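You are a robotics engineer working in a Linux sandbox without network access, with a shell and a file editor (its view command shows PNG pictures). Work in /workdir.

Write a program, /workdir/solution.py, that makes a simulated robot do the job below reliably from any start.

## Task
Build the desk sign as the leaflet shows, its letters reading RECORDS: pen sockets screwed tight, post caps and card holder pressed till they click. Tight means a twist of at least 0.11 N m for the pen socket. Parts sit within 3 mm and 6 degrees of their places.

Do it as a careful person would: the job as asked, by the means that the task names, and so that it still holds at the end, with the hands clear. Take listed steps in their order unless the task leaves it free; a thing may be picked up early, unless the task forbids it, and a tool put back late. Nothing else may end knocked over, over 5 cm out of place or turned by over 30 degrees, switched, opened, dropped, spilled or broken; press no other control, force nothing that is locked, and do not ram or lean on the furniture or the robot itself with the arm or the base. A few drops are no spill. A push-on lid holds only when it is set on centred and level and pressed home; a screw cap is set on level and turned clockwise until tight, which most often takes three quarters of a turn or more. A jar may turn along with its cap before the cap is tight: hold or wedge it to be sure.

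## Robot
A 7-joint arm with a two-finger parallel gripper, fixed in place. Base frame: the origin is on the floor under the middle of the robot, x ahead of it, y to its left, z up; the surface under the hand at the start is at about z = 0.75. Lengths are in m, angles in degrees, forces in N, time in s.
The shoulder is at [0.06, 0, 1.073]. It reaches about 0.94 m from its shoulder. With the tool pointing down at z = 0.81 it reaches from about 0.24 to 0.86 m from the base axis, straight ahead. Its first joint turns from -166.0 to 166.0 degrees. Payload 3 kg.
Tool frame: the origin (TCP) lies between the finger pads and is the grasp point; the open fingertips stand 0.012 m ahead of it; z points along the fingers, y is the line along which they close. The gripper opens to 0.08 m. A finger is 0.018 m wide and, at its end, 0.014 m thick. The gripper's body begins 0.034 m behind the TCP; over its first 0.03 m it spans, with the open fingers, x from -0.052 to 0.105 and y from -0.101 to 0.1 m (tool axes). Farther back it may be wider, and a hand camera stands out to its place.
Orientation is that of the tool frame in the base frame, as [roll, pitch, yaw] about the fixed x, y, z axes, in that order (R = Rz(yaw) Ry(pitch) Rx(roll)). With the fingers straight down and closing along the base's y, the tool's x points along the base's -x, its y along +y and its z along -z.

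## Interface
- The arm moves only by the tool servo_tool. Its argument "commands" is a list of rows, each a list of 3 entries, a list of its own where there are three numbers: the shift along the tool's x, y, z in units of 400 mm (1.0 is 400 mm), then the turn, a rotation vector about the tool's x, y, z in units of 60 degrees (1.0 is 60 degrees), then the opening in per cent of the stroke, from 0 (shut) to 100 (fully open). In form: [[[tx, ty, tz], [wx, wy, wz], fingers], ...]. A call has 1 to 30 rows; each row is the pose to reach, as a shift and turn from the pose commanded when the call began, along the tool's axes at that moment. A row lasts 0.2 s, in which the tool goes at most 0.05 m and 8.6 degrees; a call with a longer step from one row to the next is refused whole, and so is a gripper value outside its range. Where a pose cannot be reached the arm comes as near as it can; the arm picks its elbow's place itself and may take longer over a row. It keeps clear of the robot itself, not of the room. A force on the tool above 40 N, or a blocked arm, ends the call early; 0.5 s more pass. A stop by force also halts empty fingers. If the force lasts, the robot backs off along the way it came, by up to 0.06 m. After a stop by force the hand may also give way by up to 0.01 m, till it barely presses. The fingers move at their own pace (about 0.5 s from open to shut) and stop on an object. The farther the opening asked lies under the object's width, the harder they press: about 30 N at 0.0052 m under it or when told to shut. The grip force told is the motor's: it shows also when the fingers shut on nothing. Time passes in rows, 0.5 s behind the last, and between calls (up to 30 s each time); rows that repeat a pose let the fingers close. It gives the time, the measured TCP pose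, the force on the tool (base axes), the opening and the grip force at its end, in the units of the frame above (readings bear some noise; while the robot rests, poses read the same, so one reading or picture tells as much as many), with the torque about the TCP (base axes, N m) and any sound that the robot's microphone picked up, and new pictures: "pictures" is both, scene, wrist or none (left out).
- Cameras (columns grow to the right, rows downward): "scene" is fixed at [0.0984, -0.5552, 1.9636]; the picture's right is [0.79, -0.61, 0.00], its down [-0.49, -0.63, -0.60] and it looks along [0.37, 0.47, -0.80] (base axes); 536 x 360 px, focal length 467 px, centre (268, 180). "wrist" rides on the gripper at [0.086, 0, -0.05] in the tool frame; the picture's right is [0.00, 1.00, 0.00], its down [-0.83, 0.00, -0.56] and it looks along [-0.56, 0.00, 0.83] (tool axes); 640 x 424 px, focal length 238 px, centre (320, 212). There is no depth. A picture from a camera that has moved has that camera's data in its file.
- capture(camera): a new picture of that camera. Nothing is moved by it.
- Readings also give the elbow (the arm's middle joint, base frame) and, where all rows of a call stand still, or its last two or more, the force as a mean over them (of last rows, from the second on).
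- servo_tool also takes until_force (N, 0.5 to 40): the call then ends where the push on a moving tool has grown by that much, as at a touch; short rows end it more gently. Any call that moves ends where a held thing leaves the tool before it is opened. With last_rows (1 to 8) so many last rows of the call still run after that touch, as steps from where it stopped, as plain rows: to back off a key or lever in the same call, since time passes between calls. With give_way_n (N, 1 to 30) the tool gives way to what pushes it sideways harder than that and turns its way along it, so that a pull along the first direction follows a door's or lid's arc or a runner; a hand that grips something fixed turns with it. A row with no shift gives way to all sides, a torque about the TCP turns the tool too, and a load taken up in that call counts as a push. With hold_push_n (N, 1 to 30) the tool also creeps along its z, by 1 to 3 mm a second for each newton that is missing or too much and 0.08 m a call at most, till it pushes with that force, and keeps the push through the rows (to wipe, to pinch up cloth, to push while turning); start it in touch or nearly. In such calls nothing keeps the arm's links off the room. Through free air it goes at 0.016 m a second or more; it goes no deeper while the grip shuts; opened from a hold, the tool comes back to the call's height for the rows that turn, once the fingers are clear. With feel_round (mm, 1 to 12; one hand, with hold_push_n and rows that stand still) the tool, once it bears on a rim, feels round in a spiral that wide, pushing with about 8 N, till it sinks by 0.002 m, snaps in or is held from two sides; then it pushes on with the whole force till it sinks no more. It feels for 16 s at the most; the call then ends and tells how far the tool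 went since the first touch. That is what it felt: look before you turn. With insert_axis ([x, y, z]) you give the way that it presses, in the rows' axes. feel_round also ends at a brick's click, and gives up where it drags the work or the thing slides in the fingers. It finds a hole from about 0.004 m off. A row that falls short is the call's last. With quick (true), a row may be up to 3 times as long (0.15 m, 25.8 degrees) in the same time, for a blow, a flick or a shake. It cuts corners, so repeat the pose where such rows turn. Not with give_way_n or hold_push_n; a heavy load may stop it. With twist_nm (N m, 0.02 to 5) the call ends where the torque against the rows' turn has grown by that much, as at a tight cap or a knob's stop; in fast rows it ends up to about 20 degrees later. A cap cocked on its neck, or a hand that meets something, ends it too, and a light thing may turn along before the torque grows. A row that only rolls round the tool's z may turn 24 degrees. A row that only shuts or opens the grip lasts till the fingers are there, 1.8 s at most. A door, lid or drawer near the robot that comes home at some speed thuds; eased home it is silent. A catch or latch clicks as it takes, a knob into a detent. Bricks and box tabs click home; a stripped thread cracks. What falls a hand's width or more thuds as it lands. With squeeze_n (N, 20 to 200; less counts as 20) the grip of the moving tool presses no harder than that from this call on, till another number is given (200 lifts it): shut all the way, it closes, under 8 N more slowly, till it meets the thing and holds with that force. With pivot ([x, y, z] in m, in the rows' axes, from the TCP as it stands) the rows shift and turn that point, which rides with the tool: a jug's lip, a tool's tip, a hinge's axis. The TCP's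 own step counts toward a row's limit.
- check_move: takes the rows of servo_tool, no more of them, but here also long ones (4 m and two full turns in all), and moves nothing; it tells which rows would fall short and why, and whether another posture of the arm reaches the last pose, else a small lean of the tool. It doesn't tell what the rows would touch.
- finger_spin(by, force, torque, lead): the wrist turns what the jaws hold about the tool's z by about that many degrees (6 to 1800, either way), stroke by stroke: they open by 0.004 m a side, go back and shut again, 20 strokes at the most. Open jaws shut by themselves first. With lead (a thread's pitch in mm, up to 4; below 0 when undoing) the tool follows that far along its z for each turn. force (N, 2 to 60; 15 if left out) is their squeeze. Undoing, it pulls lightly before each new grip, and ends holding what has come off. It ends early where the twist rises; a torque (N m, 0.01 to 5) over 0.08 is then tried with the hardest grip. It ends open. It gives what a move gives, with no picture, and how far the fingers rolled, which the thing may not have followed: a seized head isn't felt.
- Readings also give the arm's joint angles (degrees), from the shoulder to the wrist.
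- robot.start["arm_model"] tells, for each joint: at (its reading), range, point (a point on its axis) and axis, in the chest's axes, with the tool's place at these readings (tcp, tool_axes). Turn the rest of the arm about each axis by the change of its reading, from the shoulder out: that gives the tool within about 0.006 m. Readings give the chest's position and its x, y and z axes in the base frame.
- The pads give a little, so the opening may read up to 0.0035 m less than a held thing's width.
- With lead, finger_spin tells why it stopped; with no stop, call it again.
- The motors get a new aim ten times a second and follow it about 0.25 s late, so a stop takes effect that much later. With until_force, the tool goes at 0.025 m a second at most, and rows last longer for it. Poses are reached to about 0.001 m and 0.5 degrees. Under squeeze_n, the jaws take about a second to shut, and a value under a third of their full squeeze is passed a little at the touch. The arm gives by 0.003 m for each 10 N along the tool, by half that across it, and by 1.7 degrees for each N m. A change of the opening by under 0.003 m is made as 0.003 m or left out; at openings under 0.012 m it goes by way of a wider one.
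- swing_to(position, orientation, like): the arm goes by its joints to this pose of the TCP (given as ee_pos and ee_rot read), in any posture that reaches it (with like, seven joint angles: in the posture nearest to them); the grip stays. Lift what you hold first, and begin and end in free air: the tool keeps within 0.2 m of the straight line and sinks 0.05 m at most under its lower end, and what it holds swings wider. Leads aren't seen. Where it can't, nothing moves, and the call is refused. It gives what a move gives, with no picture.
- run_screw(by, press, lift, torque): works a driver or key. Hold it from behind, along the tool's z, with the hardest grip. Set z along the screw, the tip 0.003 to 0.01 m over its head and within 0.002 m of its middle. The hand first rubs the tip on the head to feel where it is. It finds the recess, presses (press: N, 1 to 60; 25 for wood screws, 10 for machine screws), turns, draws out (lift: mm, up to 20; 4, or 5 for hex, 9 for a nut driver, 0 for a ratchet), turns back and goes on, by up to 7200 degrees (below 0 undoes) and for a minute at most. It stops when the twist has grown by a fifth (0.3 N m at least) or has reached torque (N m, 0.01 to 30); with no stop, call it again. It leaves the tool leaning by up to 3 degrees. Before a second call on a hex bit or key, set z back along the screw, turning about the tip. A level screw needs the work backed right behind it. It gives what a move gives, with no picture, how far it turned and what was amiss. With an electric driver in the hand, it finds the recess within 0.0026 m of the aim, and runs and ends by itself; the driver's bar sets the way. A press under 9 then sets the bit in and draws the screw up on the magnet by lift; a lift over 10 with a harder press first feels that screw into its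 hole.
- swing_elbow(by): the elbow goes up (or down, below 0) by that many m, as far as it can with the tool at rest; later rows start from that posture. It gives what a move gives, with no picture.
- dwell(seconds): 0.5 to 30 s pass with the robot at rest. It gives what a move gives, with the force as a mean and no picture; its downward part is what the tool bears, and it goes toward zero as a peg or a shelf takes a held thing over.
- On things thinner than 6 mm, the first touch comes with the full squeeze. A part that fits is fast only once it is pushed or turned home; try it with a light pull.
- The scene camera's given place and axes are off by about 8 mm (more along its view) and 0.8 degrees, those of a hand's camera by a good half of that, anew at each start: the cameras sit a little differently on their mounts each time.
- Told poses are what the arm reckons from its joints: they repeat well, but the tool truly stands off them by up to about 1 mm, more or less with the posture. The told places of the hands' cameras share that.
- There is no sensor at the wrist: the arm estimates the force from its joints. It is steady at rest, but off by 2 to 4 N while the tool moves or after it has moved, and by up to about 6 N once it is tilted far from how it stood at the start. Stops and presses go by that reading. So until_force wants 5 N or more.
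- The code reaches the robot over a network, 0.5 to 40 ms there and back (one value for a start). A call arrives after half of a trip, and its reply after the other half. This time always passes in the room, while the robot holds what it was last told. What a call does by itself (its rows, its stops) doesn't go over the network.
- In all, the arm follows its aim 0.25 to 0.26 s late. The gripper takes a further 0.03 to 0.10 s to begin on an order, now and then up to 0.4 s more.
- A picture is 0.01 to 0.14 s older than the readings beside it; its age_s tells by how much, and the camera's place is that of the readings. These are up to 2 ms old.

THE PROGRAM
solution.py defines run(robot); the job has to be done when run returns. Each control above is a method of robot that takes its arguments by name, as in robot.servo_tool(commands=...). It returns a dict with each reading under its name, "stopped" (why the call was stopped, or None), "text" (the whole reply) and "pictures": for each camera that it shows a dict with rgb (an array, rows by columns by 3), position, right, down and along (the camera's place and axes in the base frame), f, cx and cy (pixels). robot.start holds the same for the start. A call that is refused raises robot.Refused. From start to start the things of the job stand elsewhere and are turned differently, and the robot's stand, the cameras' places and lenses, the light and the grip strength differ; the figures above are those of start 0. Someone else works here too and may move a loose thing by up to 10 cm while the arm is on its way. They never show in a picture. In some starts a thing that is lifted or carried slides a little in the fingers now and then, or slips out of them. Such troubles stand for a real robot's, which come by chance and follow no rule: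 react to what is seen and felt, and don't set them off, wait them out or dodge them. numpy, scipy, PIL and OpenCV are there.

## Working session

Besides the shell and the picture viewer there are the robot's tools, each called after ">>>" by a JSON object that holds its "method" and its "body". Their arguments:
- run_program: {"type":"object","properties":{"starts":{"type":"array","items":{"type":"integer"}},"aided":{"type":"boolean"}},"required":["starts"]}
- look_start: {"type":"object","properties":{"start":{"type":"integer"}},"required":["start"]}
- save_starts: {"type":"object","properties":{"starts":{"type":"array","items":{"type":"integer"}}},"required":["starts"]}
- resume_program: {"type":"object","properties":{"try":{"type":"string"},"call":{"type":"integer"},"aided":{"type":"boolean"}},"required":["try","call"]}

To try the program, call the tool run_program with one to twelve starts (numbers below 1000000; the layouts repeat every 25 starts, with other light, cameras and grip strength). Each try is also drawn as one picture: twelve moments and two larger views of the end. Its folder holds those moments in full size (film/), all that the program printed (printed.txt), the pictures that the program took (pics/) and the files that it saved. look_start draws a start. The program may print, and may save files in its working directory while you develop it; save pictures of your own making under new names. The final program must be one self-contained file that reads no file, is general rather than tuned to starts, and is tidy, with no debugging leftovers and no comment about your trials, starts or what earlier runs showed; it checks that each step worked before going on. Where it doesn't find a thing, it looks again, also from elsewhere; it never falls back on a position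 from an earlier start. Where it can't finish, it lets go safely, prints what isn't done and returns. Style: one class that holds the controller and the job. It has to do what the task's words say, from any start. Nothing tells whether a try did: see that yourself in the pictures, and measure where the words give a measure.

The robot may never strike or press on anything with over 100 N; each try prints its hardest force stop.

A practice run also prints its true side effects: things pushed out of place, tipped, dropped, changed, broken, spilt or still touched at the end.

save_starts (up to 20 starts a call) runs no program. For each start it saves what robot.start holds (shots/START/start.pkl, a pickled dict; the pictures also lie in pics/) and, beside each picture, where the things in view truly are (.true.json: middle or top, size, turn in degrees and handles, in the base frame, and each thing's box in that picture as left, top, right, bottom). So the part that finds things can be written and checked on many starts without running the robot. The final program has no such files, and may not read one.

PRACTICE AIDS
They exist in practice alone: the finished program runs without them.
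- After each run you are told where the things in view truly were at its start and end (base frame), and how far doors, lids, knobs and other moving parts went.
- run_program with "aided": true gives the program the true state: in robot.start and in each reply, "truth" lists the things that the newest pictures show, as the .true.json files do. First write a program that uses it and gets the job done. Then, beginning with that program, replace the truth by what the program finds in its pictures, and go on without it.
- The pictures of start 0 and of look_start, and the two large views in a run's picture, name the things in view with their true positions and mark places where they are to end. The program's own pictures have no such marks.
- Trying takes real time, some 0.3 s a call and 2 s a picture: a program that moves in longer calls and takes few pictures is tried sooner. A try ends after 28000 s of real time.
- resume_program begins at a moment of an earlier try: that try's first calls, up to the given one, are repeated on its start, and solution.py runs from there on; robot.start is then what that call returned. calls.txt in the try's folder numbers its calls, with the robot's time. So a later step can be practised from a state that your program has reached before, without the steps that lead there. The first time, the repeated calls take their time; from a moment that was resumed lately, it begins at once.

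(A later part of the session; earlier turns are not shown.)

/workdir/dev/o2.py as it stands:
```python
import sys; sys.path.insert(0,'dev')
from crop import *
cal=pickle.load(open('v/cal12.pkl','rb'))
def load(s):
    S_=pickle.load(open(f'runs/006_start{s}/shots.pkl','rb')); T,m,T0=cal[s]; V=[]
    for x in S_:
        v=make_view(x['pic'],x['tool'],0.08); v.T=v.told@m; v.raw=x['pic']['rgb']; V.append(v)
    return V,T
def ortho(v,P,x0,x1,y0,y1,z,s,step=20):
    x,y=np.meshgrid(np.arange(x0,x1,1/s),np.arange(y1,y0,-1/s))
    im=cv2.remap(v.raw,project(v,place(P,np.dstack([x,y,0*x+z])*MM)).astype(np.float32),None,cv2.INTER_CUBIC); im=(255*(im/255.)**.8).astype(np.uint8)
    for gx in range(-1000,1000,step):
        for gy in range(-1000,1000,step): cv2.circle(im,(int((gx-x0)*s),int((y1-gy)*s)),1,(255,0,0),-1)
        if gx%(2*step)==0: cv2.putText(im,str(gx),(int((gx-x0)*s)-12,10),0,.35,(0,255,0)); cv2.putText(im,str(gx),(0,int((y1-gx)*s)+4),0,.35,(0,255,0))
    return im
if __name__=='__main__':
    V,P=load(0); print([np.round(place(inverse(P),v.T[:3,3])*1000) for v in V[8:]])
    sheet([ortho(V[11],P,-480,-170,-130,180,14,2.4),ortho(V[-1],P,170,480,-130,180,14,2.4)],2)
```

```bash
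cd /workdir && cat dev/hook.py dev/off.py dev/ed.py; cat /tmp/o2.py 2>/dev/null; cat dev/smoke.py; ls runs | tail -30
```

```text
import pickle, time, traceback, functools
LOG, EXTRA, STATE, EXPERIMENT, OFFSET = [], {'trace': [], 'states': {}}, None, None, 0
import io, base64
SHARED = {n: v for n, v in globals().items() if isinstance(v, Record) and n.isupper()}
SHARED.update({'SEAT%d' % k: v for k, v in enumerate(globals().get('SEATS', []))})
class Pick(pickle.Pickler):
    def persistent_id(s, o):
        if isinstance(o, Record): return next((n for n, v in SHARED.items() if v is o), None)
    def reducer_override(s, o):
        return NotImplemented
class Unpick(pickle.Unpickler):
    def persistent_load(s, n): return SHARED[n]
    def find_class(s, m, n): return Record if n == 'Record' else super().find_class(m, n)
import sys, types
sys.modules.setdefault('rec', types.ModuleType('rec')).Record = Record; Record.__module__ = 'rec'
def freeze(B):
    f = io.BytesIO(); Pick(f).dump({k: v for k, v in vars(B).items() if k not in ('robot', 'reply')}); return f.getvalue()
import builtins
def log(*a): LOG.append(' '.join(map(str, a)))
def print(*a): log('PRINT', *a)
class Spy:
    def __init__(s, robot):
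        s.robot, s.start, s.Refused, s.calls, s.pics = robot, robot.start, robot.Refused, [('skip', {}, {'pictures': {}})] * OFFSET, 0
    def __getattr__(s, name):
        def call(**k):
            r = getattr(s.robot, name)(**k)
            slim = {a: b for a, b in r.items() if a != 'pictures'}
            slim['pictures'] = {c: {a: b for a, b in p.items() if a != 'rgb'} for c, p in (r.get('pictures') or {}).items()}
            s.calls.append((name, k, slim))
            o = ' '.join('%s=%s' % (a[:9], b) for a, b in k.items() if a not in ('commands', 'camera', 'insert_axis', 'squeeze_n'))
            extra = {a: b for a, b in r.items() if a not in ('time_s', 'ee_pos', 'ee_rot', 'ft_force', 'torque', 'finger_gap', 'finger_force', 'joint angles', 'elbow', 'chest position', 'chest axes', 'text', 'pictures', 'stopped', 'truth') and not a.startswith(('joints allow', 'stopped in', 'mean force', 'stops so'))}
            if name not in ('capture', 'swing_elbow') and (o or extra or r.get('stopped')):
                log('     #%d' % len(s.calls), name[:6], o, 'z %.1f' % (r['ee_pos'][2] * 1000 - 750), 'F', r['ft_force'], 'gap %.1f' % (r['finger_gap'] * 1000), (r.get('stopped') or '').replace('stopped in ', '').replace('the force on the tool changed by as much as was asked', 'touch').split(';')[0], extra or '')
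            return r
        return call
def brief(T, P):
    U = inverse(P) @ T; e = Rotation.from_matrix(U[:3, :3]).as_euler('xyz', degrees=True)
    return '(%.1f %.1f %.1f | %.1f %.1f %.1f)' % (*U[:3, 3] / MM, *e)
def delta(A, B, c=np.zeros(3), axes=np.eye(3)):
    return '[%.1f %.1f %.1f | %.1f %.1f %.1f]' % (*(place(B, c) - place(A, c)) @ axes / MM, *turn_between(A, B) @ axes)
class Dev(SignBuilder):
    def keep(s): EXTRA['states'][len(s.robot.calls)] = freeze(s)
    def work_on(s, seat):
        s.keep(); log('STEP', s.n(), SEATS.index(seat), seat.kind.name, seat.label); return super().work_on(seat)
    def misfit(s, thing, seat):
        m = super().misfit(thing, seat)
        if m < 3: log('   misfit %.2f' % m)
        return m
    def see_lean(s, pen, seat):
        super().see_lean(pen, seat); s.tr(pen.kind.name, pen.T); log('   LEAN', s.n(), pen.kind.name, np.round(pen.T[:3, 2] @ s.site[:3, :2] * 57.3, 1))
    def forget(s, thing): log('  FORGET', s.n(), thing.kind.name, brief(thing.T, s.site)); super().forget(thing)
    def adopt(s, *a):
        k = len(s.things); super().adopt(*a)
        if EXTRA.get('surveyed') or STATE:
            for t in s.things[k:]: log('  FOUND', s.n(), t.kind.name, '%.2f' % t.score, brief(t.T, s.site))
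    def bring_over(s, *a): s.keep(); log('  OVER', s.n()); r = s.goal = super().bring_over(*a); s.keep(); return r
    def n(s): return '#%d' % len(s.robot.calls)
    def tr(s, name, T): EXTRA['trace'].append((len(s.robot.calls), name, T)); EXTRA.update(mount=s.mount, gains=s.gains, plinth=s.site)
    def survey(s):
        super().survey(); EXTRA['surveyed'] = 1; log('SURVEY', s.n(), 'plinth', np.round(s.site[:3, 3], 4), round(heading(s.site[:3, 0]), 2), ' '.join(f'{t.kind.name[-6:]}:{t.score:.2f}' for t in s.things), 'missing', [k.name for k in PARTS if s.missing(k)])
    def refit(s, thing, view, *a):
        T = thing.T
        try: return super().refit(thing, view, *a)
        finally: s.tr(thing.kind.name, thing.T); log('   refit', s.n(), thing.kind.name, '%.2f' % thing.score, brief(thing.T, s.site), delta(T, thing.T, thing.kind.centre, s.site[:3, :3]), np.round(np.sort(np.max(thing.evidence, 1))[::-1][:2], 1) if len(thing.evidence) > 1 else '')
    def check_hold(s, view):
        T = s.held.T; super().check_hold(view); s.tr(s.held.kind.name, s.held.T); log('   hold', s.n(), '%.2f' % s.held.score, delta(T, s.held.T, s.held.kind.centre, s.tool[:3, :3]))
    def seat_seen(s, seat, view):
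        T = super().seat_seen(seat, view); log('   seat', delta(s.plinth.T @ seat.T, T, axes=s.site[:3, :3])); return T
    def take(s, thing, grip, label=None, **k):
        log('  TAKE', s.n(), thing.kind.name, label, brief(thing.T, s.site), 'tool', brief(thing.T @ grip.T, s.site), 'open %.0f cost %.1f' % (grip.opening / MM, grip.cost), 'rough' if grip.rough else 'aside' if getattr(grip, 'then', 1) else 'home', 'cpu %.0f' % time.process_time())
        super().take(thing, grip, label, **k)
    def slide(s, m):
        log('  SLIDE', s.n(), 'tray' if m.things[0] in s.trays else m.things[0].kind.name, brief(m.things[0].T, s.site), 'by', np.round(m.by @ s.site[:3, :3] / MM), 'tool', brief(m.tool, s.site), 'cost %.1f' % m.cost); super().slide(m)
    def insert(s, seat, *a):
        r = super().insert(seat, *a); log('   inserted', s.n(), delta(s.goal, s.held.T, axes=s.site[:3, :3])); return r
    def follow_up(s, top, views, *a):
        T = top.T; m = super().follow_up(top, views, *a); s.tr('plinth', s.plinth.T); log('   follow', s.n(), 'plinth' if top is s.plinth else 'tray', '%.2f' % m, delta(T, top.T, axes=s.site[:3, :3])); return m
    def stand_up(s, plate, seat): log('  STANDUP', s.n(), brief(plate.T, s.plinth.T), plate.evidence.ravel().round(1)); super().stand_up(plate, seat)
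    def seek(s, kind):
        m = s.missing(kind); super().seek(kind)
        if m: log('  SEEK', s.n(), kind.name, m, '->', s.missing(kind))
def run(robot):
    spy = Spy(robot)
    try:
        if STATE:
            B = Dev.__new__(Dev); vars(B).update(Unpick(io.BytesIO(base64.b64decode(STATE))).load()); B.robot = spy
            vars(B).pop('haze', 0); vars(B).setdefault('drawn', {})
            B.reply = robot.start
            (EXPERIMENT or Dev.build)(B)
        else: (EXPERIMENT or Dev.run)(Dev(spy))
    except BaseException as e:
        log(traceback.format_exc()[-1500:]); log('CRASH', repr(e))
    finally:
        log('calls', len(spy.calls), 'cpu %.0f' % time.process_time())
        builtins.print('; '.join([l[:100].replace('PRINT ', '') for l, m in zip(LOG, [0] + LOG) if l.startswith(('PRINT', 'Traceb', 'calls', 'CRASH'))][-6:]))
        open('log.txt', 'w').write('\n'.join(LOG) + '\n')
        if type(robot).__name__ != 'Replay': pickle.dump((robot.start, spy.calls, EXTRA), open('calls.pkl', 'wb'))
"""exec this for offline work on a run: thaw(run, call) gives the builder's state."""
_n=__name__; __name__='x'
exec(open('dev/rv.py').read())
for _f in ['\n'.join(open(f).read() for f in sorted(glob.glob('src/[h-z]_*.py'))), open('dev/hook.py').read()]: exec(_f)
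del print; __name__=_n
def thaw(X,n):
    B=Dev.__new__(Dev); vars(B).update(Unpick(io.BytesIO(X['states'][n])).load()); B.robot=Record(calls=[]); B.clicked=False; vars(B).pop('haze',0); vars(B).setdefault('drawn',{}); B.slack=0
    for t in B.things+B.fixtures: t.bother=getattr(t.kind,'bother',np.inf); t.felt=False; vars(t).setdefault('laid',0); vars(t).setdefault('gripped',t.in_hand); vars(t).setdefault('lay',t.T)
    vars(B).setdefault('failed',[]); vars(B).setdefault('chance',np.random.default_rng(0))
    B.tried=Counter(B.tried)
    return B
def sub(p,a,b,n=1):
    p=_f(p); s=open(p).read(); assert a in s,(p,a); open(p,'w').write(s.replace(a,b) if n==0 else s.replace(a,b,n))
def cut(p,a,b,new):
    p=_f(p); s=open(p).read(); i=s.index(a); j=s.index(b,i) if b else len(s); open(p,'w').write(s[:i]+new+s[j:])
def _f(p):
    import glob
    return glob.glob(f'/workdir/src/{p}_*.py')[0] if len(p)==1 else '/workdir/'+p
exec(open('dev/off.py').read())
start,calls,X=load_run('041_start138')
print(sorted(X['states'])[-40:])
B=thaw(X,496); seat=SEATS[13]
print('joints',B.joints.round(0),'tool',brief(B.tool,B.site),B.tool[:3,3].round(3))
print(B.arm.limits)
thing=B.held
goal=shifted(B.plinth.T@seat.T,(seat.depth+14*MM+SAG)*UP)@inverse(thing.in_hand)
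for name,g in (('seat',goal),('front',B.site @ hand((0, -0.2, 0.25), 90))):
  print(name,brief(g,B.site),postures(B.arm,[g]))
  world, movers = B.world(), B.movers(); haze=B.haze()
  for k,(stops,long_way) in enumerate(itertools.product(B.crossings(g),(False,True))):
    legs = [(p, q, 2 * k == len(stops)) for k, (p, q) in enumerate(zip([B.tool, *stops], stops))]
    cl=min(clearance(moved_boxes(waypoints(p,q,long_way and main,.015),movers),np.vstack([world,haze]) if main else world,.02).min() for p,q,main in legs[1:])
    path = [T for p, q, main in legs if not np.allclose(p, q, atol=1e-4) for T in waypoints(p, q, long_way and main)]
    trail, miss = follow(B.arm, [B.joints], np.array([*path, *waypoints(stops[-1], g)])[:, None])
    room=joint_room(B.arm,trail[:,0])
    if k%8<2 or k>80: print(k,long_way,'h %.0f cl %.0f miss %.3f room %.1f'%((stops[1][2,3]-.75)*1000,cl*1000,miss[0],room.min()),trail[room.argmin(),0].round(0),'arm %.0f'%(1000*arm_clearance(B.arm,trail[:,0],world).min()))
"""smoke.py LAYOUT...: the whole job on a kinematic stand-in, with sight taken for granted."""
_n5=__name__; __name__='y'
exec(open('dev/t7.py').read()); __name__=_n5
real=dict(sighted=sighted,fit=fit,best_start=best_start); count=[0]
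def sighted(shape,T,*a):
    count[0]+=1
    if count[0]%7==0: real['sighted'](shape,T,*a)
    return T,.7+.2*(count[0]%5>0)+np.float64(0)
def fit(shape,T,*a,**k): return T,np.float64(.9)
def best_start(shape,poses,views,blockers,shifts,*a): return poses[len(poses)//2],real['best_start'](shape,poses[:1],views,blockers,shifts[:3],*a)[1]
def read(*a): pass
def turn_right_way(*a): return 9,False
class Smoke(Dev):
    def keep(s): pass
    def choose_letter(s,loose,seat): return s.last if s.last in loose else loose[0]
    def look_again(s,t): pass
    def seek(s,kind):
        for t in s.lost[::-1]:
            if s.missing(t.kind) and t not in s.things: s.things.append(t)
    def review(s,views): pass
    def see_lean(s,pen,seat):
        super().see_lean(pen,seat); pen.T=s.plinth.T@seat.T@turn('x',5 if s.tried[seat]<2 else 1)
    def take(s,t,g,label=None,**k): s.robot.width=g.opening-PLAY if not g.rough else min(f.width for f in t.kind.faces); super().take(t,g,label,**k)
    def slide(s,m): s.robot.width=0; super().slide(m)
    def creep(s,goal,force=7,*a,**k):
        if force==5: super().creep(shifted(goal,6*MM*UP),force,*a,**k); return True
        if force==6: super().creep(shifted(goal,12*MM*UP),force,*a,**k); return True
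        if sys._getframe(1).f_code.co_name=='insert': super().creep(shifted(goal,6*MM*UP),force,*a,**k); return True
        return super().creep(goal,force,*a,**k)
for s in map(int,sys.argv[1:]):
    t0=time.time(); B=scene2(s); B.__class__=Smoke; R=make(M,s); R.arm=B.arm; R.q=B.joints; R.T=B.tool; R.calls=[]; R.width=0; R.rows=0; servo=R.servo_tool
    def servo_tool(commands,**k):
        R.calls.append(0); R.rows+=len(commands)+2.5; r=servo(commands,**k); R.gap=r['finger_gap']=max(commands[-1][2]*WIDE/100,R.width if R.gap>=R.width-1e-4 else 0); r['ft_force']=[0,0,0]
        assert M.joint_room(R.arm,R.q)>-4,('JOINTS',np.round(R.q))
        if k.get('hold_push_n')==30: r['heard']='snap'
        return r
    def spin(**k): R.gap=.03; return {**R.reply(),'ft_force':[0,0,0],'fingers rolled':1400,'stopped':'tight'}
    def elbow(by): R.q=postures(R.arm,[R.T])[0][0]; return {**R.reply(),'ft_force':[0,0,0]}
    R.servo_tool,R.finger_spin,R.swing_elbow=servo_tool,spin,elbow; B.robot=R; B.reply={'ft_force':[0,0,0]}; LOG.clear()
    for t in B.things: t.evidence=t.evidence*0
    B.find_plinth=B.survey=lambda:None
    import builtins; print=lambda *a:log('PRINT',*a)
    try: B.run()
    except Exception: log('PRINT',traceback.format_exc()[-700:])
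    print=builtins.print; open(f'/tmp/smoke{s}.txt','w').write('\n'.join(LOG))
    print(s,'%d takes %d slides, %.0f s moving, cpu %.0f:'%(sum('TAKE' in l for l in LOG),sum('SLIDE' in l for l in LOG),R.rows*.2,time.time()-t0),'; '.join(l[6:] for l in LOG if l.startswith('PRINT'))[-900:],flush=True)
039_start126
039_start127
039_start128
039_start129
039_start130
039_start131
040_start132
040_start133
040_start134
040_start135
040_start136
040_start137
040_start138
040_start139
040_start140
040_start141
040_start142
040_start143
041_start134
041_start135
041_start138
041_start143
041_start144
041_start145
041_start146
041_start147
041_start148
041_start149
041_start151
041_start152
```

```bash
cd /workdir && cat src/a_geom.py src/c_parts.py src/g_take.py
```

```text
"""Builds the desk sign with one arm and the camera on its hand.

Every part is found by fitting its outline to wrist pictures, taken by a grip that is
checked against a model of the desk, stood up first if it lies, and set into the plinth.
Lengths are in m and angles in degrees; poses are 4 x 4 matrices in the base frame.
"""
import itertools
from collections import Counter

import cv2
import numpy as np
from scipy.optimize import linear_sum_assignment
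from scipy.spatial.transform import Rotation

MM = 0.001
UP = np.array([0.0, 0.0, 1.0])


class Record:
    """Named values that belong together."""

    def __init__(self, **values):
        vars(self).update(values)


# ---------------------------------------------------------------- poses

def pose(p=(0, 0, 0), R=None):
    T = np.eye(4)
    T[:3, 3] = p
    if R is not None:
        T[:3, :3] = R
    return T


def turn(axis, angle):
    """The pose that turns by angle about 'x', 'y' or 'z'."""
    i, j = {'x': (1, 2), 'y': (2, 0), 'z': (0, 1)}[axis]
    T = np.eye(4)
    T[i, i] = T[j, j] = np.cos(np.radians(angle))
    T[j, i] = np.sin(np.radians(angle))
    T[i, j] = -T[j, i]
    return T


def at(x=0.0, y=0.0, z=0.0, yaw=0.0):
    """A level pose, its place given in mm."""
    return pose(np.array([x, y, z]) * MM) @ turn('z', yaw)


def inverse(T):
    return pose(-T[:3, :3].T @ T[:3, 3], T[:3, :3].T)


def place(T, points):
    return np.asarray(points) @ T[:3, :3].T + T[:3, 3]


def shifted(T, by):
    """A pose, or a stack of poses, moved by a vector."""
    return T + (pose(by) - np.eye(4))


def nudged(T, twist, centre):
    """T after a shift twist[:3] and a turn twist[3:] (radians) about centre."""
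    R = Rotation.from_rotvec(twist[3:]).as_matrix()
    return pose(centre + twist[:3] - R @ centre, R) @ T


def turn_between(A, B):
    """The rotation vector (base axes, degrees) that takes the axes of A to those of B."""
    return Rotation.from_matrix(B[:3, :3] @ A[:3, :3].T).as_rotvec(degrees=True)


def heading(v):
    return np.degrees(np.arctan2(v[1], v[0]))


def wrap(angle):
    return (angle + 180.0) % 360.0 - 180.0


def norm(v):
    return np.linalg.norm(v, axis=-1)


def unit(v):
    return v / np.maximum(norm(v), 1e-12)[..., None]


def hand(p, yaw, tilt=0.0):
    """Fingers down with the camera looking along yaw; tilt swings the fingers that way."""
    return pose(p) @ turn('z', yaw) @ turn('y', 180.0 - tilt)


# ---------------------------------------------------------------- the things
# Sizes are in mm. A thing's frame has its origin under its middle, z up and y to its back.

DESK = 0.75
NO_BOXES = np.zeros((0, 4, 4))
SAME = np.eye(4)[None]


def make_shape(edges, boxes, hides_itself=False, round=False, pivot=None, **more):
    boxes = np.vstack(boxes)
    ends = corners(boxes)
    centre = (ends.min(0) + ends.max(0)) / 2
    return Record(edges=np.vstack(edges), boxes=boxes, hides_itself=hides_itself, round=round, centre=centre,
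                  pivot=centre if pivot is None else pivot, size=np.ptp(ends, axis=0), **more)


PLINTH_TOP, TRAY_TOP = 24, 14
SLOTS = [(40 * k, -60) for k in range(-3, 4)]
STUDS = [(76, -6), (130, -6)]
POST_HOLES = [(-89.5, 58), (89.5, 58)]
POT_SEAT, HOLDER_SEAT, INKPOT_SEAT = (-126, -6), (-51, -6), (20, -6)

PLINTH = make_shape(
    [recess(rectangle(27, 17, *slot), 14, 22) for slot in SLOTS]
    + [recess(rectangle(19.4, 19.4, *hole), 8, 22) for hole in POST_HOLES]
    + [recess(outline, 16, 22) for outline in (
        circle(37, *POT_SEAT), rectangle(51, 31.2, *HOLDER_SEAT), rectangle(32, 25.1, *INKPOT_SEAT))]
    + [moved_edges(at(*stud), prism(circle(6.2), PLINTH_TOP, 32.3)[::2]) for stud in STUDS],
    [block(320, 160, 0, PLINTH_TOP)] + [block(6, 6, 0, 33, at(*stud)) for stud in STUDS])

LETTER_TRAY = make_shape([prism(rectangle(260, 240), 0, TRAY_TOP, 4)], [block(260, 240, 0, TRAY_TOP)])
FITTINGS_TRAY = make_shape(
    [LETTER_TRAY.edges, prism(rectangle(109, 29, -65, 85), TRAY_TOP, 32, 4),
     prism(rectangle(109, 29, 70, 85), TRAY_TOP, 50, 4)],
    [LETTER_TRAY.boxes, block(110, 30, 0, 32, at(-65, 85)), block(110, 30, 0, 50, at(70, 85))], True)

SLOPE = turn('x', 52.5)
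LEAFLET = make_shape(
    [moved_edges(SLOPE, edge_rows([*a, 4], [*b, 4], UP, UP, HOLLOW, -out, 4))
     for a, b, out, _ in sides(rectangle(425, 320, 0, 162))],
    [box((-214, 214), (0, 335), (-200, 5), SLOPE)], core=box((-170, 170), (0, 335), (-200, 5), SLOPE))

# Seen from the plinth: the desk, and the room that the hand leaves to what else stands on it.
SURROUNDINGS = np.vstack([
    box((-1500, 1500), (-500, 900), (-100, 0)), box((0, 400), (0, 470), (0, 100), at(494, -55, 0, -5)),
    box((-900, -520), (150, 420), (0, 90)), box((-900, 900), (360, 900), (0, 330))])


def spins(step):
    return np.array([turn('z', angle) for angle in range(0, 360, step)])


def with_flip(poses, height):
    """The poses, and the same with the part end over end."""
    return np.vstack([poses, poses @ at(z=height) @ turn('x', 180)])


def jaw_faces(width, breadth, low, high, heights, frame=np.eye(4), cost=0.0):
    """Two faces to grip, width apart along the frame's y; the heights are where on them."""
    return Record(width=width * MM, breadth=breadth, low=low, high=high, heights=heights, frame=frame, cost=cost)


def make_part(name, count, colour, edges, boxes, twins, faces, ways=SAME, hides_itself=False, **more):
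    """Twins are the turns that leave a part the same; ways are those that only keep its outline."""
    more = {'fill': 0.75, 'probes': (7,), 'squeeze': 200, 'bother': 6, 'wobble': 0.01, 'labels': ' ',
            'prints': [], 'tells': [], **more}
    return make_shape(edges, boxes, hides_itself, len(twins) > 4, name=name, count=count, colour=colour,
                      twins=twins, ways=ways, faces=faces, cache={}, **more)


ACROSS = turn('z', 90)
HOLDER_SECTION = [(-15, 0), (15, 0), (15, 34), (7, 34), (7, 12), (-7, 12), (-7, 34), (-15, 34)]

SOCKET = make_part(
    'pen socket', 2, 'brass', [prism(circle(22), 0, 48)], [drum(22, 0, 48)], spins(15),
    [jaw_faces(22, 8, 0, 48, (8, 16, 24, 32, 40)),
     jaw_faces(48, 16, -8, 8, (0,), at(z=24) @ turn('x', 90), 1.5)], with_flip(SAME, 48))
POST = make_part(
    'post', 2, 'steel', [prism(rectangle(18, 18), 0, 88, 3)], [block(18, 18, 0, 88)], SAME,
    [jaw_faces(18, 18, 0, 88, (10, 27, 44, 61, 78), frame, cost) for frame, cost in ((np.eye(4), 0), (ACROSS, 0.3))],
    with_flip(spins(90), 88), fill=0.2, probes=(10, 84))
PLATE = make_part(
    'name plate', 1, 'teal', [prism(rectangle(172, 5), 0, 60, 4)], [block(172, 5, 0, 60)], spins(180),
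    [jaw_faces(5, 130, 0, 60, (10, 30, 48), at(-21))], with_flip(SAME, 60), fill=0.3, probes=(7, 58), bother=np.inf)
CAP = make_part(
    'post cap', 2, 'brass', [prism(rectangle(25, 25), 0, 14)], [block(25, 25, 0, 14)], spins(90),
    [jaw_faces(25, 25, 0, 14, (7,))], with_flip(SAME, 14))
HOLDER = make_part(
    'card holder', 1, 'grey',
    [moved_edges(ACROSS @ turn('x', 90), prism(HOLDER_SECTION, -25, 25)),
     *(edge_rows([*a, 12], [*b, 12], out, out, HOLLOW) for a, b, out, _ in sides(rectangle(50, 30)))],
    [block(50, 30, 0, 12), box((-25, 25), (-15, -7), (0, 34)), box((-25, 25), (7, 15), (0, 34))], spins(180),
    [jaw_faces(30, 50, 0, 34, (10, 17, 24)), jaw_faces(50, 8, 0, 34, (10, 17, 24), ACROSS @ at(11), 0.5)],
    hides_itself=True)
INKPOT = make_part(
    'inkpot', 1, 'violet', [prism(rectangle(29, 22.3), 0, 37), prism(circle(21), 37, 53.5)],
    [block(30, 23, 0, 38), drum(21, 38, 54)], spins(180),
    [jaw_faces(23, 28, 0, 37, (12, 20, 28)), jaw_faces(30, 21, 0, 37, (12, 20, 28), ACROSS, 0.3)],
    hides_itself=True, fill=0.3)
POT = make_part(
    'clip pot', 1, 'orange', [prism(circle(35.7), 0, 34)], [drum(36, 0, 34)], spins(15),
    [jaw_faces(36, 8, 0, 34, (10, 17, 24))], with_flip(SAME, 34))
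PACK = make_part(
    'card pack', 1, 'mint', [prism(rectangle(88, 12), 0, 52, 3)], [block(88, 12, 0, 52)], spins(180),
    [jaw_faces(12, 88, 0, 52, (10, 26, 42)),
     jaw_faces(52, 12, -44, 44, (-32, 0, 32), at(z=26) @ turn('y', 90) @ ACROSS, 3.0)],
    with_flip(SAME, 52), squeeze=20, bother=20)
LETTER = make_part(
    'letter', 7, 'ivory', [prism(rectangle(25.8, 15.8), 0, 44)], [block(26, 16, 0, 44)], SAME,
    [jaw_faces(16, 26, 0, 44, (7, 14, 22, 30, 37)), jaw_faces(26, 16, 0, 44, (7, 14, 22, 30, 37), ACROSS, 0.3)],
    with_flip(spins(180), 44), probes=(7, 40))
PEN_EDGES = [barrel(2.5, 7.9, 1, 7.5, 0.25), barrel(10.8, 10.35, 14, 92), barrel(10.35, 7.9, 94, 131),
             mouth(circle(7.4), 131.5),
             *(edge_rows([*a, z], [*b, z], out, out, HOLLOW)
               for a, b, out, _ in list(sides(circle(11)))[::2] for z in (60, 64.3))]
RED_PEN, BLUE_PEN = (make_part(
    f'{colour} pen', 1, colour, PEN_EDGES, [drum(10, 0, 132)], spins(15), [jaw_faces(10, 8, 0, 132, (66, 92, 112))],
    with_flip(SAME, 132), bother=np.inf, wobble=3, pivot=33 * MM * UP)
    for colour in ('red', 'blue'))
PARTS = [PLATE, PACK, RED_PEN, BLUE_PEN, POST, INKPOT, POT, SOCKET, CAP, HOLDER, LETTER]

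# Where the trays have seats for parts: the tray, the part and its pose in the tray.
BERTHS = ([(0, LETTER, at(x, -85, 8)) for x in (-90, -30, 30, 90)] + [(0, LETTER, at(x, -20, 8)) for x in (-60, 0, 60)]
          + [(0, POST, at(x, 48, 8)) for x in (-95, -40)]
          + [(0, PLATE, at(0, 100, 8)), (1, PACK, at(-65, 85, 18))]
          + [(1, pen, at(x, 85, 18)) for x in (39, 99) for pen in (RED_PEN, BLUE_PEN)])

# ---------------------------------------------------------------- grips

PLAY = 6 * MM       # by how much the open fingers are at least wider than a part
REGRIP = 3.0        # what it costs to put a part down and take it anew
SLIDE = 5.0         # what it costs to slide a part or a tray to where there is more room
ASKEW = 6.0         # what a grip costs more that isn't square to the part
PAD = np.array([(x, 0, z) for x in (-7.2, -3.6, 0, 3.6, 7.2) for z in (-6, -2, 2, 6, 10)]) * MM


def grips(kind):
    """The ways to hold a part: the tool's poses in its frame (by twin and grip), widths and costs."""
    if 'grips' not in kind.cache:
        found = []
        for face in kind.faces:
            halves = (inverse(face.frame) @ kind.twins @ face.frame)[:, 1, 1]
            flips = (0,) if halves.min() < -0.99 else (0, 180)
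            for height, back, angle, flip in itertools.product(face.heights, (0, 4, 8, 12), range(0, 360, 15), flips):
                T = at(z=height) @ turn('y', angle) @ turn('z', flip) @ at(z=-back)
                x, _, z = place(T, PAD).T / MM
                touching = (np.abs(x) < face.breadth / 2) & (z > face.low) & (z < face.high)
                share, T = touching.mean() / min(face.breadth / 14, 1), face.frame @ T
                if share > 0.35:
                    lever = norm(T[:3, 3] - kind.centre) / 0.05
                    cost = face.cost + 3 * max(1 - share, 0) ** 2 + lever ** 2 + back / 100
                    found.append((T, face.width, cost, PAD[touching].mean(0)))
        T, width, cost, touch = map(np.array, zip(*found))
        free = clearance(moved_boxes(T, HAND_BODY), kind.boxes, 5 * MM) >= 5 * MM
        kind.cache['grips'] = Record(T=kind.twins[:, None] @ T[free], width=width[free], cost=cost[free],
                                     touch=touch[free])
    return kind.cache['grips']


def tilt_of(tools):
    return np.degrees(np.arccos(np.clip(-tools[..., 2, 2], -1, 1)))


def slant_cost(tools, most_tilt=65, most_lean=0.05):
    """What it costs that the fingers don't point down and don't close level."""
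    tilt, lean = tilt_of(tools), np.abs(tools[..., 2, 1])
    return np.where((tilt < most_tilt) & (lean < lean.min() + most_lean), (tilt / 45) ** 2 + 10 * lean ** 2, np.inf)


def way_out(tools):
    """The direction, as near to up as may be, in which the open fingers slide off a part."""
    return unit(UP - tools[..., 2:3, 1] * tools[..., :3, 1])


def tightness(tools, opening, world, wanted=4 * MM, least=0.5 * MM):
    """What each pose of the hand costs for want of room; where it would touch, there is no end to it."""
    cost, roomy = np.full(len(tools), np.inf), wanted + 11 * MM
    fingers = clearance(moved_boxes(tools, finger_boxes(opening)), world, wanted)
    free = np.flatnonzero(fingers > least)
    body = clearance(moved_boxes(tools[free], HAND_BODY), world, roomy)
    leaning = np.abs(tools[free, 2, 1]) > 0.05
    for back in (0.015, 0.03, 0.05):
        higher = tools[free[leaning]]
        higher[:, :3, 3] += back * way_out(higher)
        body[leaning] = np.minimum(body[leaning], clearance(moved_boxes(higher, HAND_BODY), world, roomy))
    cramped = 4 * (1 - fingers[free] / wanted) ** 2 + 4 * (1 - body / roomy) ** 2
    cost[free] = np.where(body > least + MM, cramped, np.inf)
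    return cost


def steady_sides(kind):
    """The sides on which a part rests safely, with what each grip costs to take it from there and to put it there.

    To be put there it may also be let go at a lean, from which it drops flat.
    """
    if 'sides' not in kind.cache:
        kind.cache['sides'] = []
        for side in SIDES:
            size = np.ptp(corners(moved_boxes(side, kind.boxes)), axis=0)
            if min(size[:2]) > 0.13 * size[2]:
                leans = [('x', 0)] + [(axis, angle) for axis, foot in zip('yx', size) for angle in (15, -15, 30, -30)
                                      if abs(angle) < 0.55 * heading([size[2], foot])]
                poses = np.array([set_down(kind, turn(*lean) @ side, np.zeros(3)) for lean in leans])
                risks = np.array([abs(angle) / 8 for _, angle in leans])
                tools = poses[:, None, None] @ grips(kind).T
                cost = slant_cost(tools) + risks[:, None, None]
                cost[np.isfinite(cost)] += tightness(tools[np.isfinite(cost)], WIDE / 2, SURROUNDINGS[:1])
                kind.cache['sides'].append(Record(T=poses[0], poses=poses, risks=risks,
                                                  take=cost[0], put=cost.min((0, 1))))
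    return kind.cache['sides']


def ways_home(kind, seating, direct):
    """For each grip, what it costs from there to the seat and the rest on the way, if one is needed.

    A rest is a side to lay the part on, with the next grip and the cost from there. All are given, too.
    """
    options = grips(kind)
    to_go, then = seating + options.cost, np.full(len(seating), None)
    for last in (False, False, False, True):
        again = [side.take + to_go for side in steady_sides(kind)]
        stops = [Record(side=side, grip=options.T.reshape(-1, 4, 4)[cost.argmin()], cost=REGRIP + cost.min())
                 for side, cost in zip(steady_sides(kind), again)]
        if last and not direct:
            to_go = np.full(len(seating), np.inf)
        for stop in stops:
            total = options.cost + stop.side.put + stop.cost
            then[total < to_go] = stop
            to_go = np.minimum(to_go, total)
    return to_go, then, stops


def lay_down(thing, side):
    """The best way to let the held thing go on a side: its cost, its pose then, and its pose at rest."""
    poses = side.poses[:, None] @ thing.kind.twins
    tools = (poses @ inverse(thing.in_hand)).reshape(-1, 4, 4)
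    cost = (tilt_of(tools) / 45) ** 2 + 30 * tools[:, 2, 1] ** 2 + np.repeat(side.risks, poses.shape[1])
    cost += np.minimum(tightness(tools, WIDE / 2, SURROUNDINGS[:1], least=-2 * MM), 50)
    lean, twin = np.unravel_index(cost.argmin(), poses.shape[:2])
    return cost.min(), poses[lean, twin], poses[0, twin]


def rough_grips(thing, count=25000):
    """Grips that are askew to a loose thing, which turns into them or is caught by its corners.

    Gives the hand's poses, the openings and the costs.
    """
    options, chance = grips(thing.kind), np.random.default_rng(0)
    tools = thing.T @ options.T
    cost = slant_cost(tools, 65, 0.4) + options.cost
    odds = np.exp(-cost.ravel() / 3)
    twin, grip = np.unravel_index(chance.choice(odds.size, count, p=odds / odds.sum()), cost.shape)
    tools = tools[twin, grip]
    pivot = tools[:, :3, 3] + np.einsum('nij,nj->ni', tools[:, :3, :3], options.touch[grip])
    lever = norm((pivot - middle(thing))[:, :2])
    skew, tilt, lean, sink = chance.uniform(-1, 1, (4, count, 1))
    skew = np.radians(skew * (50 - 0.5 * lever[:, None] / MM))
    R = (Rotation.from_rotvec(skew * UP)
         * Rotation.from_rotvec(0.13 * tilt * tools[:, :3, 1] + 0.1 * lean * tools[:, :3, 0]))
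    tools[:, :3, 3] = pivot + R.apply(tools[:, :3, 3] - pivot + 2 * MM * sink * tools[:, :3, 2])
    tools[:, :3, :3] = R.as_matrix() @ tools[:, :3, :3]
    skew, foot = np.abs(skew[:, 0]), (22 + 25 * np.sin(np.radians(tilt_of(tools)))) * MM
    ends = corners(boxes_of(thing)) - tools[:, None, :3, 3]
    whole = 2 * np.abs(np.einsum('nkj,nj->nk', ends, tools[:, :3, 1])).max(1)
    opening = np.minimum(whole, (options.width[grip] + foot * np.sin(skew)) / np.cos(skew)) + PLAY
    some = opening < WIDE
    return tools[some], opening[some], (cost[twin, grip] + (skew / 0.5) ** 2 * (1 + lever / (8 * MM)))[some]


def bearing_on(points, tilts):
    """Poses of the hand in which the lowest edge of the fingertips lies on one of the points."""
    tools = np.array([hand((0, 0, 0), yaw, tilt) @ at(-9 * np.sign(tilt), 0, -FINGERTIP / MM)
                      for yaw in range(0, 360, 15) for tilt in tilts])
    return np.vstack([shifted(tools, point) for point in points])


def sliding_holds(thing):
    """Poses of the hand to slide a part by: each lot with its costs, its directions and whether it rakes.

    The fingertips bear on the part's top or, across the axis of one that would roll, rake it from behind.
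    """
    boxes, axis = boxes_of(thing), thing.T[:3, 2]
    height = np.ptp(corners(boxes)[:, 2])
    lies, tilts = abs(axis[2]) < 0.5, range(-55, 56, 5) if height < 40 * MM else [0]
    along = 4 * thing.T[:3, 0] if thing.kind is PLATE else axis
    spine = middle(thing) + np.outer(np.arange(-16, 17, 8) * MM if lies else [0], along * [1, 1, 0])
    poses = bearing_on(spine + height / 2 * UP, tilts)
    if not (thing.kind.round and lies):
        ways = (thing.T @ SIDES[np.abs(thing.T[2, :3] @ SIDES[:, :3, 2].T).argmax()] @ spins(30))[:, :3, 0]
        skidding = (tilt_of(poses) / 20) ** 4       # slanting fingertips skid on a flat top
        yield poses, skidding, unit(ways * [1, 1, 0]), False
        return
    yield poses, 3 * (poses[:, :3, 1] @ axis) ** 8, unit(np.outer([1, -1], axis * [1, 1, 0])), False
    for way in unit(np.cross([axis, -axis], UP)):
        poses = bearing_on(np.vstack([spine + high * height * UP - back * MM * way
                                      for high in (0, 0.22) for back in np.arange(-1, 17, 3) + height / 2 / MM]), tilts)
        poses = poses[np.abs(poses[:, :3, 1] @ axis) > 0.8]
        gaps = clearance(moved_boxes(poses, finger_boxes(0)), boxes, 4 * MM)
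        poses = poses[(gaps > 1.5 * MM) & (gaps < 4 * MM)]
        yield poses, 8 * (poses[:, :3, 1] @ way) ** 2, [way], True


def squared_up(thing):
    """A thing's pose; if it is round and lies, rolled so that two of its faces to grip stand upright."""
    if not thing.kind.round or abs(thing.T[2, 2]) > 0.97:
        return thing.T
    return thing.T @ turn('z', wrap(24 * heading(thing.T[2, :2])) / 24)


# A plate that lies flat is taken by its long edges and let go over the plinth's left edge. Its foot sinks into the
# gap to the tray, which keeps it from sliding while one finger tips it up and both then close on its faces.

def tipped(angle):
    """The plate's pose, from its upright one, when it is tipped forward by an angle."""
    return at(0, -2.5) @ turn('x', angle) @ at(0, 2.5)


def plate_grip(height):
    return at(-21, 0, height) @ turn('y', 180)


EDGE_GRIPS = np.array([at(x, 0, 30) @ turn('x', 90) @ twin @ at(z=1.3) @ turn('y', tilt)
                       @ at(9 * np.sign(tilt), 0, -FINGERTIP / MM)
                       for x in (0, -15, 15, -30, 30) for twin in spins(180) for tilt in (0, -12, 12)])
LEDGE = at(-194, 0, PLINTH_TOP, 90) @ tipped(90)
IN_GAP = np.array([at(-162 - PLINTH_TOP * np.tan(np.radians(angle)), 0, 0, 90) @ tipped(angle)
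                   for angle in range(40, 66, 2)])
GAP_ROOM = np.vstack([box((-200, -125), (-92, 92), (0, 60)), box((-240, -110), (-48, 48), (0, 60))])
TIP_OPENING = 45 * MM


def tipping(T, lowest):
    """The hand's path to tip up a plate that leans in the pose T; the fingertips keep above the lowest height."""
    lean = np.degrees(np.arcsin(T[2, 1]))
    path = np.array([T @ tipped(angle - lean) @ at(0, -2.5, 60) @ turn('x', -angle)
                     @ at(0, TIP_OPENING / 2 / MM) @ plate_grip(0) for angle in np.linspace(lean, 20, 20)])
    path[:, 2, 3] += max(lowest + FINGERTIP - path[0, 2, 3], 0) * (1 - np.linspace(0, 1, 20) ** 3)
    return path


# ---------------------------------------------------------------- the leaflet's steps

def make_seat(kind, T, depth, how='insert', hosts=(), label=' ', most_tilt=32):
    """A part's pose on the plinth, how deep it goes in (mm), and the seats of the parts that take it."""
    return Record(kind=kind, T=T, depth=depth * MM, how=how, hosts=hosts, label=label, most_tilt=most_tilt)


SOCKET_SEATS = [make_seat(SOCKET, at(*stud, PLINTH_TOP), 9, 'screw', most_tilt=1) for stud in STUDS]
POST_SEATS = [make_seat(POST, at(*hole, 8, yaw), 16) for hole, yaw in zip(POST_HOLES, (0, 180))]
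CARD_SEAT = make_seat(HOLDER, at(*HOLDER_SEAT, 16), 8, 'press')
SEATS = [
    *SOCKET_SEATS, *POST_SEATS, make_seat(PLATE, at(0, 58, 24), 72, hosts=POST_SEATS),
    *(make_seat(CAP, at(*hole, 88), 8, 'press', [post]) for hole, post in zip(POST_HOLES, POST_SEATS)),
    CARD_SEAT, make_seat(INKPOT, at(*INKPOT_SEAT, 16), 8), make_seat(POT, at(*POT_SEAT, 16), 8),
    make_seat(PACK, at(*HOLDER_SEAT, 28), 22, hosts=[CARD_SEAT]),
    *(make_seat(LETTER, at(*slot, 14), 10, label=letter) for slot, letter in zip(SLOTS, WORD)),
    *(make_seat(pen, at(*stud, 38), 34, hosts=[socket], most_tilt=95)
      for pen, stud, socket in zip((RED_PEN, BLUE_PEN), STUDS, SOCKET_SEATS))]
```

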